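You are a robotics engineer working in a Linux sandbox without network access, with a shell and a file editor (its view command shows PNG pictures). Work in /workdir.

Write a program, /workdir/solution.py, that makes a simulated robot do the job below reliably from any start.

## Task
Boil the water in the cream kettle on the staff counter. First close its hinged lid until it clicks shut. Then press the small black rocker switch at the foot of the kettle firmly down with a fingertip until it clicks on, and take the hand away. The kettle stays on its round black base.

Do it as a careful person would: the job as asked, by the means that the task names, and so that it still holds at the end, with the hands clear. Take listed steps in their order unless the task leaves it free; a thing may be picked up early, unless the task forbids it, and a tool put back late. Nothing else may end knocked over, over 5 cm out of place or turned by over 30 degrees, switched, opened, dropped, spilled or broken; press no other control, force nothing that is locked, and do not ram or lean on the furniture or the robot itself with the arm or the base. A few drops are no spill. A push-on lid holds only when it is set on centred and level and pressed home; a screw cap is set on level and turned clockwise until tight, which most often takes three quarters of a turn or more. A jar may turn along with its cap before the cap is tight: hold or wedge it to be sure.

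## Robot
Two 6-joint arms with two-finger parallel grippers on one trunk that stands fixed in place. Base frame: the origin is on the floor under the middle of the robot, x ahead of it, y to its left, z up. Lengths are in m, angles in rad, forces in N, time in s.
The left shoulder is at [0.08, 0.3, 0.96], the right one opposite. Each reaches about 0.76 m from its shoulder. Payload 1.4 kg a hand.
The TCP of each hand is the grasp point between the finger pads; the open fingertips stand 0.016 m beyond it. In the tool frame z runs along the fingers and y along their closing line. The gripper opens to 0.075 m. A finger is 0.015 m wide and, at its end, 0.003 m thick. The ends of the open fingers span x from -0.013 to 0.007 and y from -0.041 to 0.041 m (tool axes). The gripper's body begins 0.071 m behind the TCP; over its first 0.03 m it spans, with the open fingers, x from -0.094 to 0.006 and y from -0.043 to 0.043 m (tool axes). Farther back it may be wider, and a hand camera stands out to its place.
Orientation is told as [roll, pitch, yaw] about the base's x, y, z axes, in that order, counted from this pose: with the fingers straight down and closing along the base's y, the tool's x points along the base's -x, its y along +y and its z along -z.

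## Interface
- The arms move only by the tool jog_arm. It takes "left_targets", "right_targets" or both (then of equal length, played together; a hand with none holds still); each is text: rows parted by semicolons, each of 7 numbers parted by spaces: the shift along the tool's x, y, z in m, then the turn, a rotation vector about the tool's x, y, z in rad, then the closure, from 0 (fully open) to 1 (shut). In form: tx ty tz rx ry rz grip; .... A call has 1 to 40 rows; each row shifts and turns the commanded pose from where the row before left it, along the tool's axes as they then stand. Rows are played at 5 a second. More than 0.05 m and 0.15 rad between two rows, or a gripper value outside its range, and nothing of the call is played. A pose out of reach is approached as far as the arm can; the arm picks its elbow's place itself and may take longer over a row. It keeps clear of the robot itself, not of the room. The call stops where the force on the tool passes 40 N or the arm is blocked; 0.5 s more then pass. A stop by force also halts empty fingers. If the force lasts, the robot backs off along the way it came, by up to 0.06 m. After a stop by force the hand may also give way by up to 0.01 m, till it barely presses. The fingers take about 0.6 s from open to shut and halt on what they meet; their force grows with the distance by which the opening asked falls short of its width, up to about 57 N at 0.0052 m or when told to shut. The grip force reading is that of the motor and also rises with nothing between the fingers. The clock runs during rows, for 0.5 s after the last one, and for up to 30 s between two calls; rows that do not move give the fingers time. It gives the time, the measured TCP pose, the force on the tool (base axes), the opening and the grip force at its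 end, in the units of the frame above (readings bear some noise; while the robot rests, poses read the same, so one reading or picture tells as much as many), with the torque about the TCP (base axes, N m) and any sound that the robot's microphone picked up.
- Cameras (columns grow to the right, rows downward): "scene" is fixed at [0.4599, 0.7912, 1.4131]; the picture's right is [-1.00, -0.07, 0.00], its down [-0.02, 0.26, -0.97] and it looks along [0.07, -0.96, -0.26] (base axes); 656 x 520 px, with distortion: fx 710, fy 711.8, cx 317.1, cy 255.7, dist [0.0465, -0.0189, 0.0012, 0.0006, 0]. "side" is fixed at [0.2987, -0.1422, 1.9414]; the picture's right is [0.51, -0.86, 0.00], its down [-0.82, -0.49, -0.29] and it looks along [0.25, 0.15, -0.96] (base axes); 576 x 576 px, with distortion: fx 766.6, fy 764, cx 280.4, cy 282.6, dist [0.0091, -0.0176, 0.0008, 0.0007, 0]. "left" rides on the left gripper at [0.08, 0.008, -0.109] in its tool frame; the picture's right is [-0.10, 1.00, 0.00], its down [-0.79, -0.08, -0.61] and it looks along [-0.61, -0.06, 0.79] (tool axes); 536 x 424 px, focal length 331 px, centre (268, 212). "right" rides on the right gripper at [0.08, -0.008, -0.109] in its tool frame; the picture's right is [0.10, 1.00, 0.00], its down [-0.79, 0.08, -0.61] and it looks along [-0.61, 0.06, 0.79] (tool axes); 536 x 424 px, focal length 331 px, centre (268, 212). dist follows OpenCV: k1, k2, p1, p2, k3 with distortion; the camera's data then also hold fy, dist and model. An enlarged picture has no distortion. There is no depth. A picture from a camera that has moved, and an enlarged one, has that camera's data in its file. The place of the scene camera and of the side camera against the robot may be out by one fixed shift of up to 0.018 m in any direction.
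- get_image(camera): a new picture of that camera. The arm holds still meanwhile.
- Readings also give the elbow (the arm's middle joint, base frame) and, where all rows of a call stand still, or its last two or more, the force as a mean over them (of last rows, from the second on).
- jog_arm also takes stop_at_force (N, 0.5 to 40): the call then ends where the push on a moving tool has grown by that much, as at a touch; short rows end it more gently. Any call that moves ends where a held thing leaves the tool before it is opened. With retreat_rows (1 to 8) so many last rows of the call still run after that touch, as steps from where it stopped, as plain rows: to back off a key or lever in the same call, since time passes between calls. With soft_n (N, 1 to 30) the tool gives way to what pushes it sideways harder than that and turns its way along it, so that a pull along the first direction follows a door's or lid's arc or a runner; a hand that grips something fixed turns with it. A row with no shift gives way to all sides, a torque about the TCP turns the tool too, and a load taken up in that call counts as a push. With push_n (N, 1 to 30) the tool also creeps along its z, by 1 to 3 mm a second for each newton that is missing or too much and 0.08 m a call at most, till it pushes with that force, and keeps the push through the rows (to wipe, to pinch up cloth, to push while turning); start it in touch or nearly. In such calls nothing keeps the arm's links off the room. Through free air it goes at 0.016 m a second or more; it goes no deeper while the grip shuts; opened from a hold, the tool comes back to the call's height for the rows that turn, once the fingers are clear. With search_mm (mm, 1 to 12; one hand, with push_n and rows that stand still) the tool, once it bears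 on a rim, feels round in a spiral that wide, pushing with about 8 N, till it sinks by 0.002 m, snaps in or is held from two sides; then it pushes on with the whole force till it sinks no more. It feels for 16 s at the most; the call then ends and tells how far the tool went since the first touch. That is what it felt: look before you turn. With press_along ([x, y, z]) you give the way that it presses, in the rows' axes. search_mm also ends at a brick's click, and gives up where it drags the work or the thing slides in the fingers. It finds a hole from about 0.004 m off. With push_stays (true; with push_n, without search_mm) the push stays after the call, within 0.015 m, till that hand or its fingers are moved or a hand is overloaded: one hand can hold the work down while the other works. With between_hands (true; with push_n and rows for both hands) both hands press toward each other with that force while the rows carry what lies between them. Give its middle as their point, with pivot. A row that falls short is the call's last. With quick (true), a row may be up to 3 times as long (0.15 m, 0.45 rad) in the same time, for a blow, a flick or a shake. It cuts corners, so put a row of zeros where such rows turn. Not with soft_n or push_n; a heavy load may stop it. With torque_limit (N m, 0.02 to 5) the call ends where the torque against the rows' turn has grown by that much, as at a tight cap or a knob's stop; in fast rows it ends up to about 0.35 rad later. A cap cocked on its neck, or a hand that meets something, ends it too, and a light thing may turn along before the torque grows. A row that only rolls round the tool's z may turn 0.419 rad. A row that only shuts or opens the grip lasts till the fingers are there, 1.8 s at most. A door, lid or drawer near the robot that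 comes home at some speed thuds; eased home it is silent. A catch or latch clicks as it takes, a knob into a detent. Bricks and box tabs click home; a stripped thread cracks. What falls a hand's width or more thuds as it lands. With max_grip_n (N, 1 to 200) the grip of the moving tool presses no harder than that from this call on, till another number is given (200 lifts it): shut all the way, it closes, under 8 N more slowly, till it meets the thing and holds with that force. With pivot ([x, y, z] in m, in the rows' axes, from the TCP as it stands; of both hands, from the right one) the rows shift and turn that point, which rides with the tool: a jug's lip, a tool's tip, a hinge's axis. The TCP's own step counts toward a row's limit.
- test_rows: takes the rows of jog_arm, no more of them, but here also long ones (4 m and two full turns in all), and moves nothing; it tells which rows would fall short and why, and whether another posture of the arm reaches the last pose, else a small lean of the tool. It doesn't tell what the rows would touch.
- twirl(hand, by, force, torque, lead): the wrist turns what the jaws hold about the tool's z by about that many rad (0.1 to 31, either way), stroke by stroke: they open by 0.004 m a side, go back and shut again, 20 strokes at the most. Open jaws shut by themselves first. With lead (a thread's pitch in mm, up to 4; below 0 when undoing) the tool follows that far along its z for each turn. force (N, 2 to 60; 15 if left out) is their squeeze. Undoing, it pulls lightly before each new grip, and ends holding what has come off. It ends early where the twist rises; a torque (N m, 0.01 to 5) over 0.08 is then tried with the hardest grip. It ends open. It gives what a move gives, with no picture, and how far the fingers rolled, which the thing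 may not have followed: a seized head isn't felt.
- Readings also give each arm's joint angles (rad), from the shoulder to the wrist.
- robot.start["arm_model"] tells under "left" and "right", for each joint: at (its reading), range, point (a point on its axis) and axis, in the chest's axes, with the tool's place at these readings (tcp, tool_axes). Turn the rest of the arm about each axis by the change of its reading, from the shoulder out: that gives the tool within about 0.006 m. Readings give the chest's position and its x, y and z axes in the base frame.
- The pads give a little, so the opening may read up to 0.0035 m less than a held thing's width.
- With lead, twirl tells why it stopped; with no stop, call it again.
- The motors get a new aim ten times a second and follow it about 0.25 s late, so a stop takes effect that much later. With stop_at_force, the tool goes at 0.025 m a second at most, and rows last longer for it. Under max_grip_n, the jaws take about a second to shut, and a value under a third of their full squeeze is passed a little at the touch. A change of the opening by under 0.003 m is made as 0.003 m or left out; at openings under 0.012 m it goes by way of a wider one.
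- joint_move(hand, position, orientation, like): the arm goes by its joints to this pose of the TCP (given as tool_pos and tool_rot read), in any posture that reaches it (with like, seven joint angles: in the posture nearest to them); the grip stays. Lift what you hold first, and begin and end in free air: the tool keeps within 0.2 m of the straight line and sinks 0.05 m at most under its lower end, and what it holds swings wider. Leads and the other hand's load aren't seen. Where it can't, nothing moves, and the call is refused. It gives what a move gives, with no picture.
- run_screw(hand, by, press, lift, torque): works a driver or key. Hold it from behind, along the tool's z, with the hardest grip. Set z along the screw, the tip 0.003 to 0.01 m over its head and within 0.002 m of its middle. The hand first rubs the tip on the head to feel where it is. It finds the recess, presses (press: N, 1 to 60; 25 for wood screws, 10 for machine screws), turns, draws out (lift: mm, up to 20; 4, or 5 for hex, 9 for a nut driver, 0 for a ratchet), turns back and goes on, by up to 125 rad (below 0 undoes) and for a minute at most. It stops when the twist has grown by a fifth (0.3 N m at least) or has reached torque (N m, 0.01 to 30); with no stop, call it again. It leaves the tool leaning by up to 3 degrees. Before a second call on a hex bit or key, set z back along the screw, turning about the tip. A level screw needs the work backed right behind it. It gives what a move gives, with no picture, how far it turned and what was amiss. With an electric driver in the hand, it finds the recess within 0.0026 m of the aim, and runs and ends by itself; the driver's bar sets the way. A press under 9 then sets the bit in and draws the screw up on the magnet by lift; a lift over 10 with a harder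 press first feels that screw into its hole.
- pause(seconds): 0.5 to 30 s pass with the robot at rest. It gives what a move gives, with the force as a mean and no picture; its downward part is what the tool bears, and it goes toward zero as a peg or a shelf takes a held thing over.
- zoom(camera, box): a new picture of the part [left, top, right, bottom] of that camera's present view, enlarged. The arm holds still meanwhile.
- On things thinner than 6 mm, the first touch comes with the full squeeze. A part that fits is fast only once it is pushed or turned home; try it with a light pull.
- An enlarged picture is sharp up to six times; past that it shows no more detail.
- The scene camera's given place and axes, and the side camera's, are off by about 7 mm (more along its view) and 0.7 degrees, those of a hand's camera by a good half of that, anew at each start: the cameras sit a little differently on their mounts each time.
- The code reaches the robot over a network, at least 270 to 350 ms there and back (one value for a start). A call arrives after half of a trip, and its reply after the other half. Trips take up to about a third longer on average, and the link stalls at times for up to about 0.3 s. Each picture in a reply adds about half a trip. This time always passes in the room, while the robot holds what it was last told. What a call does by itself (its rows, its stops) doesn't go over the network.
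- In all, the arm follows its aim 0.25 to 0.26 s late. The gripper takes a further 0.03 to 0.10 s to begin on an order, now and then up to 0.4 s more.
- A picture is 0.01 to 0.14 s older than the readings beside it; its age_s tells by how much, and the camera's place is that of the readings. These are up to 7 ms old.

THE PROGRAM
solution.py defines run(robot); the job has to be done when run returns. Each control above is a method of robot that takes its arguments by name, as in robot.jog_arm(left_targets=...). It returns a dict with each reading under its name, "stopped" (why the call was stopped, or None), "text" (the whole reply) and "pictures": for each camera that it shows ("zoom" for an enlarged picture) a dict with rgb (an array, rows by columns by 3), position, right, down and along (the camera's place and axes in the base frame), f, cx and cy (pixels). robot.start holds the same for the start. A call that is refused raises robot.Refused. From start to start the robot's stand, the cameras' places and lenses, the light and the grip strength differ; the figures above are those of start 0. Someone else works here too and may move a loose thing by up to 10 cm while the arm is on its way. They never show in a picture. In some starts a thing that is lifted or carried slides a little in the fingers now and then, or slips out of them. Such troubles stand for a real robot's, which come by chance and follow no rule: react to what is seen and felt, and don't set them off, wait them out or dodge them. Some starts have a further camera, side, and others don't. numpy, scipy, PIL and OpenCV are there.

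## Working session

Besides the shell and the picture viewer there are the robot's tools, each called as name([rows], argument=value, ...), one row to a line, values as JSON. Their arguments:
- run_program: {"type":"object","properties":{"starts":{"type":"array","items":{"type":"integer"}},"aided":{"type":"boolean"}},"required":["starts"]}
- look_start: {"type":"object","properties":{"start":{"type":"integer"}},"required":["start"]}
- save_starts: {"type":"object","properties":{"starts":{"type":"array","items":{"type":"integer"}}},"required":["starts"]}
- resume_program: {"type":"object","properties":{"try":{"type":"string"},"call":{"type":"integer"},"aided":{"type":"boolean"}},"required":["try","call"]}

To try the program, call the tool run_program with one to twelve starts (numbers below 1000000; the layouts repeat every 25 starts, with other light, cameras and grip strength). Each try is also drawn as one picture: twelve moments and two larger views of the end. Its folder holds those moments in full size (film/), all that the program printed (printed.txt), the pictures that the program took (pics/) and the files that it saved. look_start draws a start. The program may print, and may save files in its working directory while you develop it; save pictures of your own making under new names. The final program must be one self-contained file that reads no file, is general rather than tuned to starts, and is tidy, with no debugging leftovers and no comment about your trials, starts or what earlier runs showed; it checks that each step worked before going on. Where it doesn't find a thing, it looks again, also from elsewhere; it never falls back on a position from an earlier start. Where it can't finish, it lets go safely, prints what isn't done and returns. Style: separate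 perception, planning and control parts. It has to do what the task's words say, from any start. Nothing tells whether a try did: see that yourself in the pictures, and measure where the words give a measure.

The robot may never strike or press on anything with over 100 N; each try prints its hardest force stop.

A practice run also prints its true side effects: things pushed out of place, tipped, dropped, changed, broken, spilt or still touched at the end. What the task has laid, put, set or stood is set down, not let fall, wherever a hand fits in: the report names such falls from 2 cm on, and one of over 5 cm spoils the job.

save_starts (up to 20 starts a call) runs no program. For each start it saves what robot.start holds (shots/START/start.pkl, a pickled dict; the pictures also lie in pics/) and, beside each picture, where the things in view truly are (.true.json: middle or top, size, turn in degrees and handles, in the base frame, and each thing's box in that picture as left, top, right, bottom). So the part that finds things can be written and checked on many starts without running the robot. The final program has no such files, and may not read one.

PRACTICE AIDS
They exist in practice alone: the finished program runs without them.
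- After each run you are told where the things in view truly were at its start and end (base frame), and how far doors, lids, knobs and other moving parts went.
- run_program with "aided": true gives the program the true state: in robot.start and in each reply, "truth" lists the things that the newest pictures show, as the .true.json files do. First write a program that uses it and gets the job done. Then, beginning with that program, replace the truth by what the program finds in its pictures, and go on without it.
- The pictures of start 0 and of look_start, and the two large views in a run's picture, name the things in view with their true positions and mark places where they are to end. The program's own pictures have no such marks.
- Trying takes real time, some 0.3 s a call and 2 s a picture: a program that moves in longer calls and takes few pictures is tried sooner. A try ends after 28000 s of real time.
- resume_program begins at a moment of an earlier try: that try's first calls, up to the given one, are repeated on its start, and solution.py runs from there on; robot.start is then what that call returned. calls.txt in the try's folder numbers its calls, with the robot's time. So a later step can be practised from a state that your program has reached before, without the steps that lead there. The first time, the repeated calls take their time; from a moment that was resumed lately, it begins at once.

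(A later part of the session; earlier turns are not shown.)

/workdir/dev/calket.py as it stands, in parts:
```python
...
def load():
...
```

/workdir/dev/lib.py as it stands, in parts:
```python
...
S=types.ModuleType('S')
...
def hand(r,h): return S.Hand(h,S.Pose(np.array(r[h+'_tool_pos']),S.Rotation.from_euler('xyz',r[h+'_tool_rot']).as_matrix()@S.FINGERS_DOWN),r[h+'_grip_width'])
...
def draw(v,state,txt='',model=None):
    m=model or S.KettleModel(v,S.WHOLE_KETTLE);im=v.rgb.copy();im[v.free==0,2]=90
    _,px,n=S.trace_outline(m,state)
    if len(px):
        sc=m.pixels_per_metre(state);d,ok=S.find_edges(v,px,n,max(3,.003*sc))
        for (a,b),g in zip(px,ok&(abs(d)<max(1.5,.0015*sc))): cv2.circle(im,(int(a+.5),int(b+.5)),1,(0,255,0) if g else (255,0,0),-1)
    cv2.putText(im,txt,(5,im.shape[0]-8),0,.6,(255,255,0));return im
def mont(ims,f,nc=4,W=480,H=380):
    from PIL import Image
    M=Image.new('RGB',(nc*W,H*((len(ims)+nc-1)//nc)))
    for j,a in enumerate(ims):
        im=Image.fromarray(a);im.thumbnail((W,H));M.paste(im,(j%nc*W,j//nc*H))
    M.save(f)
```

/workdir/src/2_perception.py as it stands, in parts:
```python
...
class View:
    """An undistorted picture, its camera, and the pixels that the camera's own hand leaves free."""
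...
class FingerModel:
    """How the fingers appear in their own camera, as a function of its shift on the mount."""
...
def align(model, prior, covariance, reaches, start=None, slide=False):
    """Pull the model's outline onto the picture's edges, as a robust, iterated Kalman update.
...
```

View /workdir/pics/a.png

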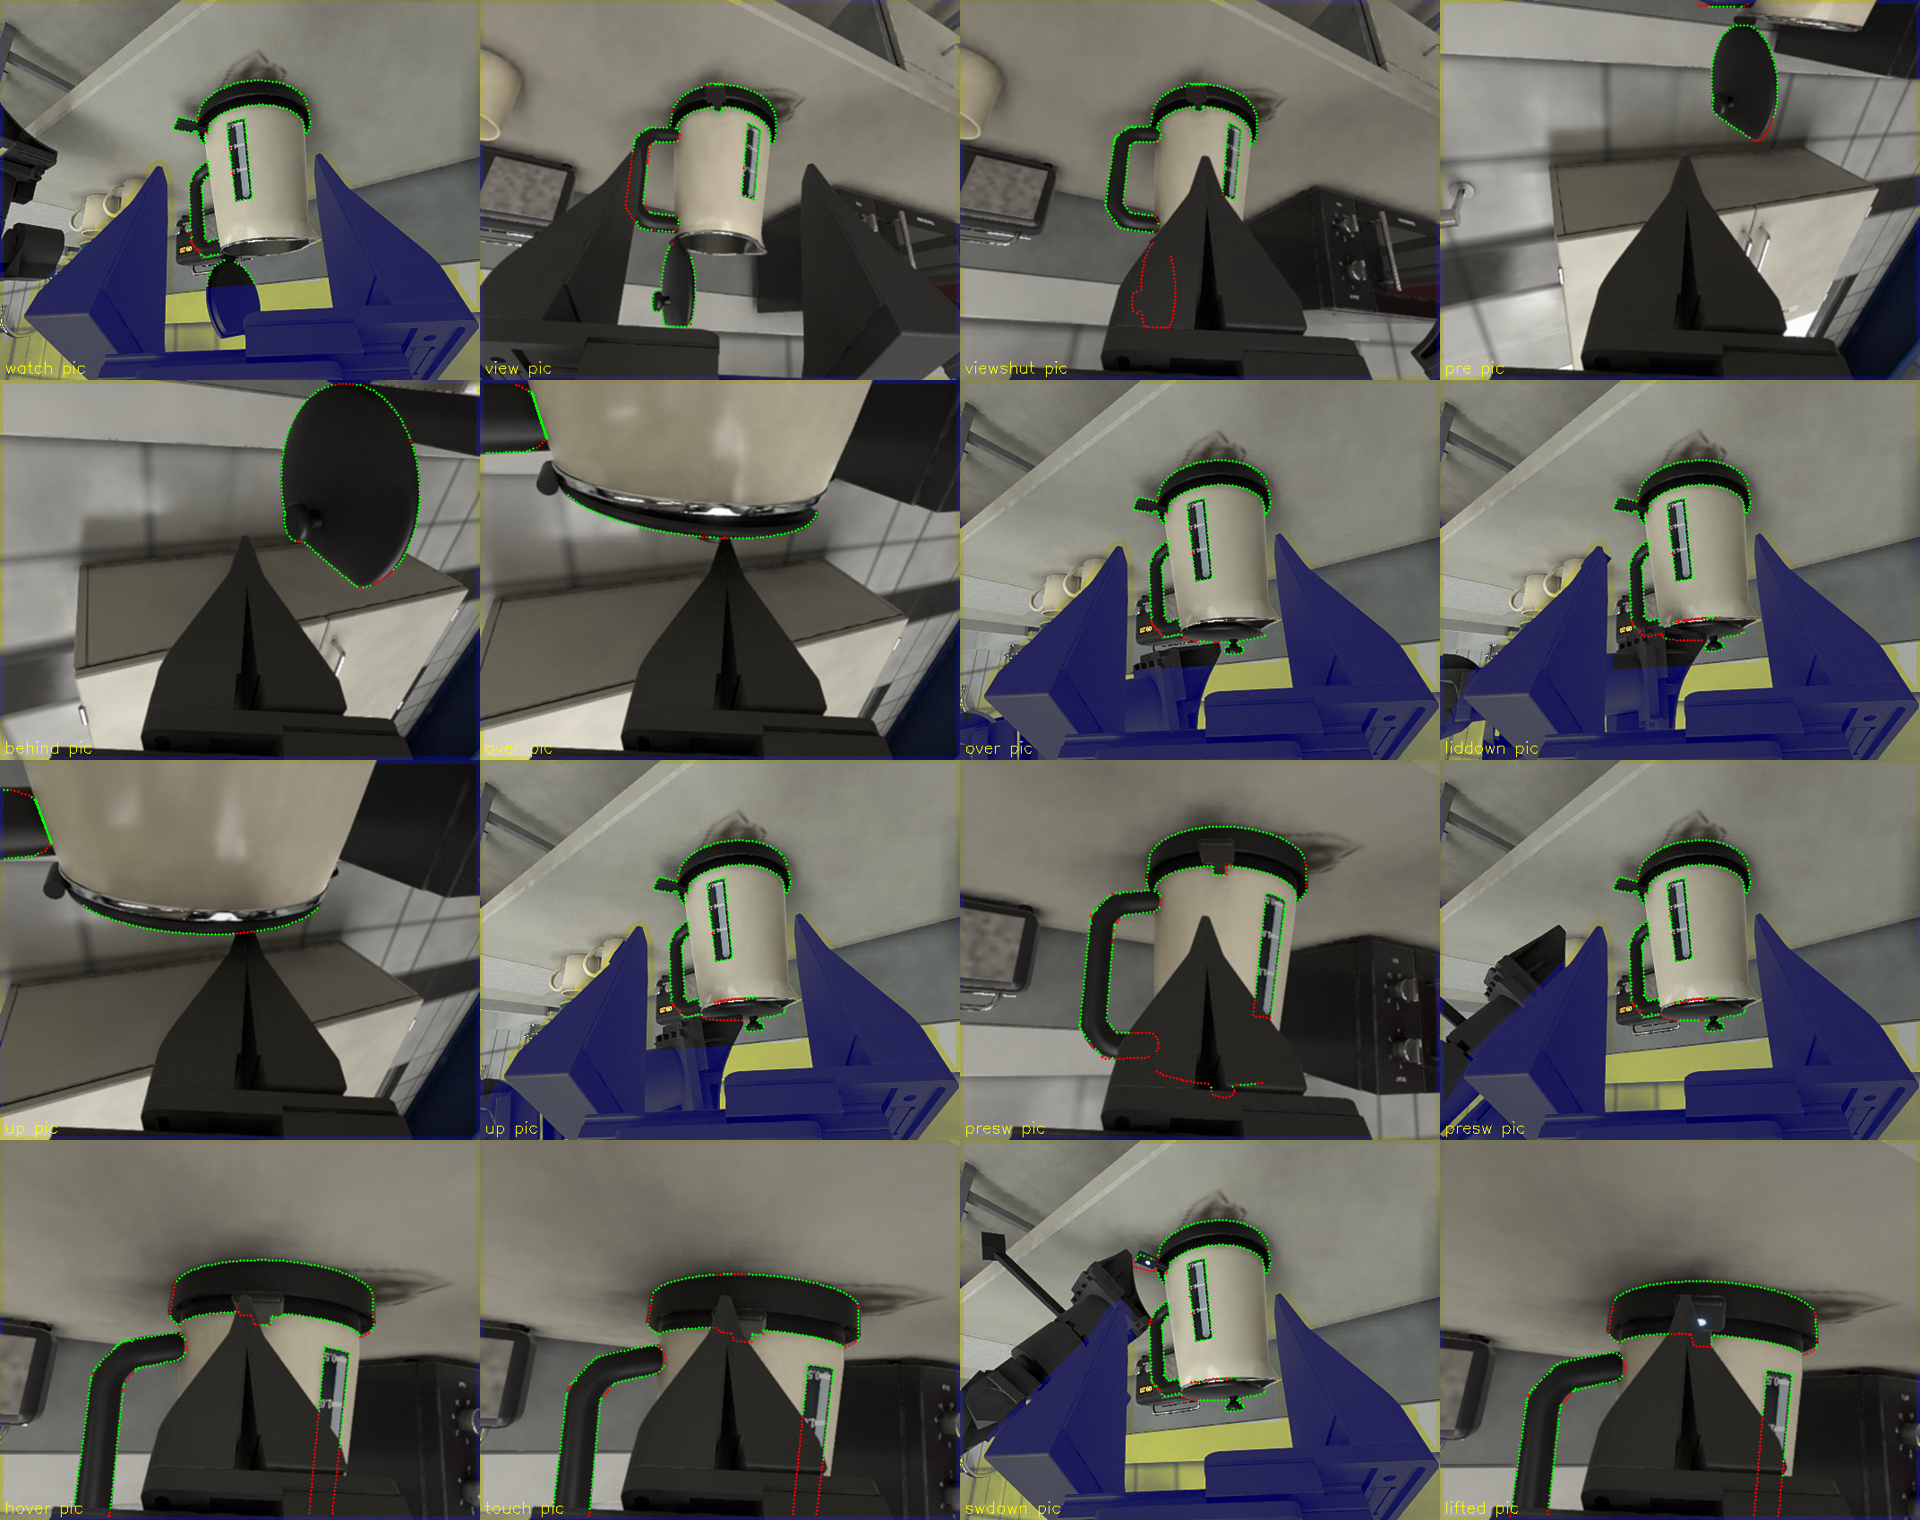

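```bash
cd /workdir/dev && cat > t3.py <<'E'
from lib import *
R=[]
for f in sorted(glob.glob('/workdir/shots/*/start.pkl')):
    s=pickle.load(open(f,'rb'))
    for h in S.HANDS:
        v=S.View(s['pictures'][h],hand(s,h));v.free[288:]=0;m=S.FingerModel(v)
        fit=S.align(m,np.zeros(3),.005**2*np.eye(3),S.COARSE_REACHES+S.FINE_REACHES,slide=True)
        f2=S.align(m,np.zeros(3),.005**2*np.eye(3),S.COARSE_REACHES+S.FINE_REACHES)
        R.append((fit.hits/fit.count,fit.count,f.split('/')[3]+h,fit.state*1e3,(f2.state-fit.state)*1e3,draw(v,fit.state,f.split('/')[3]+h,m)))
R.sort(key=lambda r:r[0])
for r in R[:10]+R[38:40]+R[-2:]: print(r[:5])
mont([r[5] for r in R[:7]+R[40:41]],'/workdir/pics/a.png')
E
python3 t3.py
```

```text
(0.45806451612903226, 155, '6right', array([0.616, 1.288, 0.799]), array([-0., -0.,  0.]))
(0.5838509316770186, 161, '7left', array([-2.858, -3.292,  1.082]), array([-5.167,  2.326,  8.775]))
(0.6466666666666666, 150, '20011right', array([ 5.428,  2.688, -3.006]), array([-0., -0., -0.]))
(0.6729559748427673, 159, '654321right', array([-2.778, -2.13 ,  4.826]), array([0.001, 0.002, 0.013]))
(0.6870748299319728, 147, '2right', array([1.482, 4.948, 5.983]), array([-0.,  0.,  0.]))
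(0.6918238993710691, 159, '8right', array([-1.498, -5.734,  2.73 ]), array([ 0., -0.,  0.]))
(0.696551724137931, 145, '21right', array([ 6.211,  0.112, -0.301]), array([ 0.,  0., -0.]))
(0.6987951807228916, 166, '256right', array([-1.293,  0.543, -1.986]), array([-0.,  0.,  0.]))
(0.7025316455696202, 158, '12right', array([-0.502, -2.005,  0.307]), array([-0.,  0.,  0.]))
(0.703030303030303, 165, '22right', array([ 0.003,  2.508, -2.505]), array([ 0., -0.,  0.]))
(0.7935483870967742, 155, '26right', array([ 1.036, -2.361,  0.151]), array([-0.,  0.,  0.]))
(0.7962962962962963, 162, '13right', array([-4.087,  2.327,  6.056]), array([-0.003,  0.002, -0.008]))
(0.9342105263157895, 152, '11left', array([-2.606,  1.532,  4.824]), array([ 0., -0.,  0.]))
(0.9503105590062112, 161, '23left', array([ 0.127,  2.614, -4.9  ]), array([ 0.,  0., -0.]))
```

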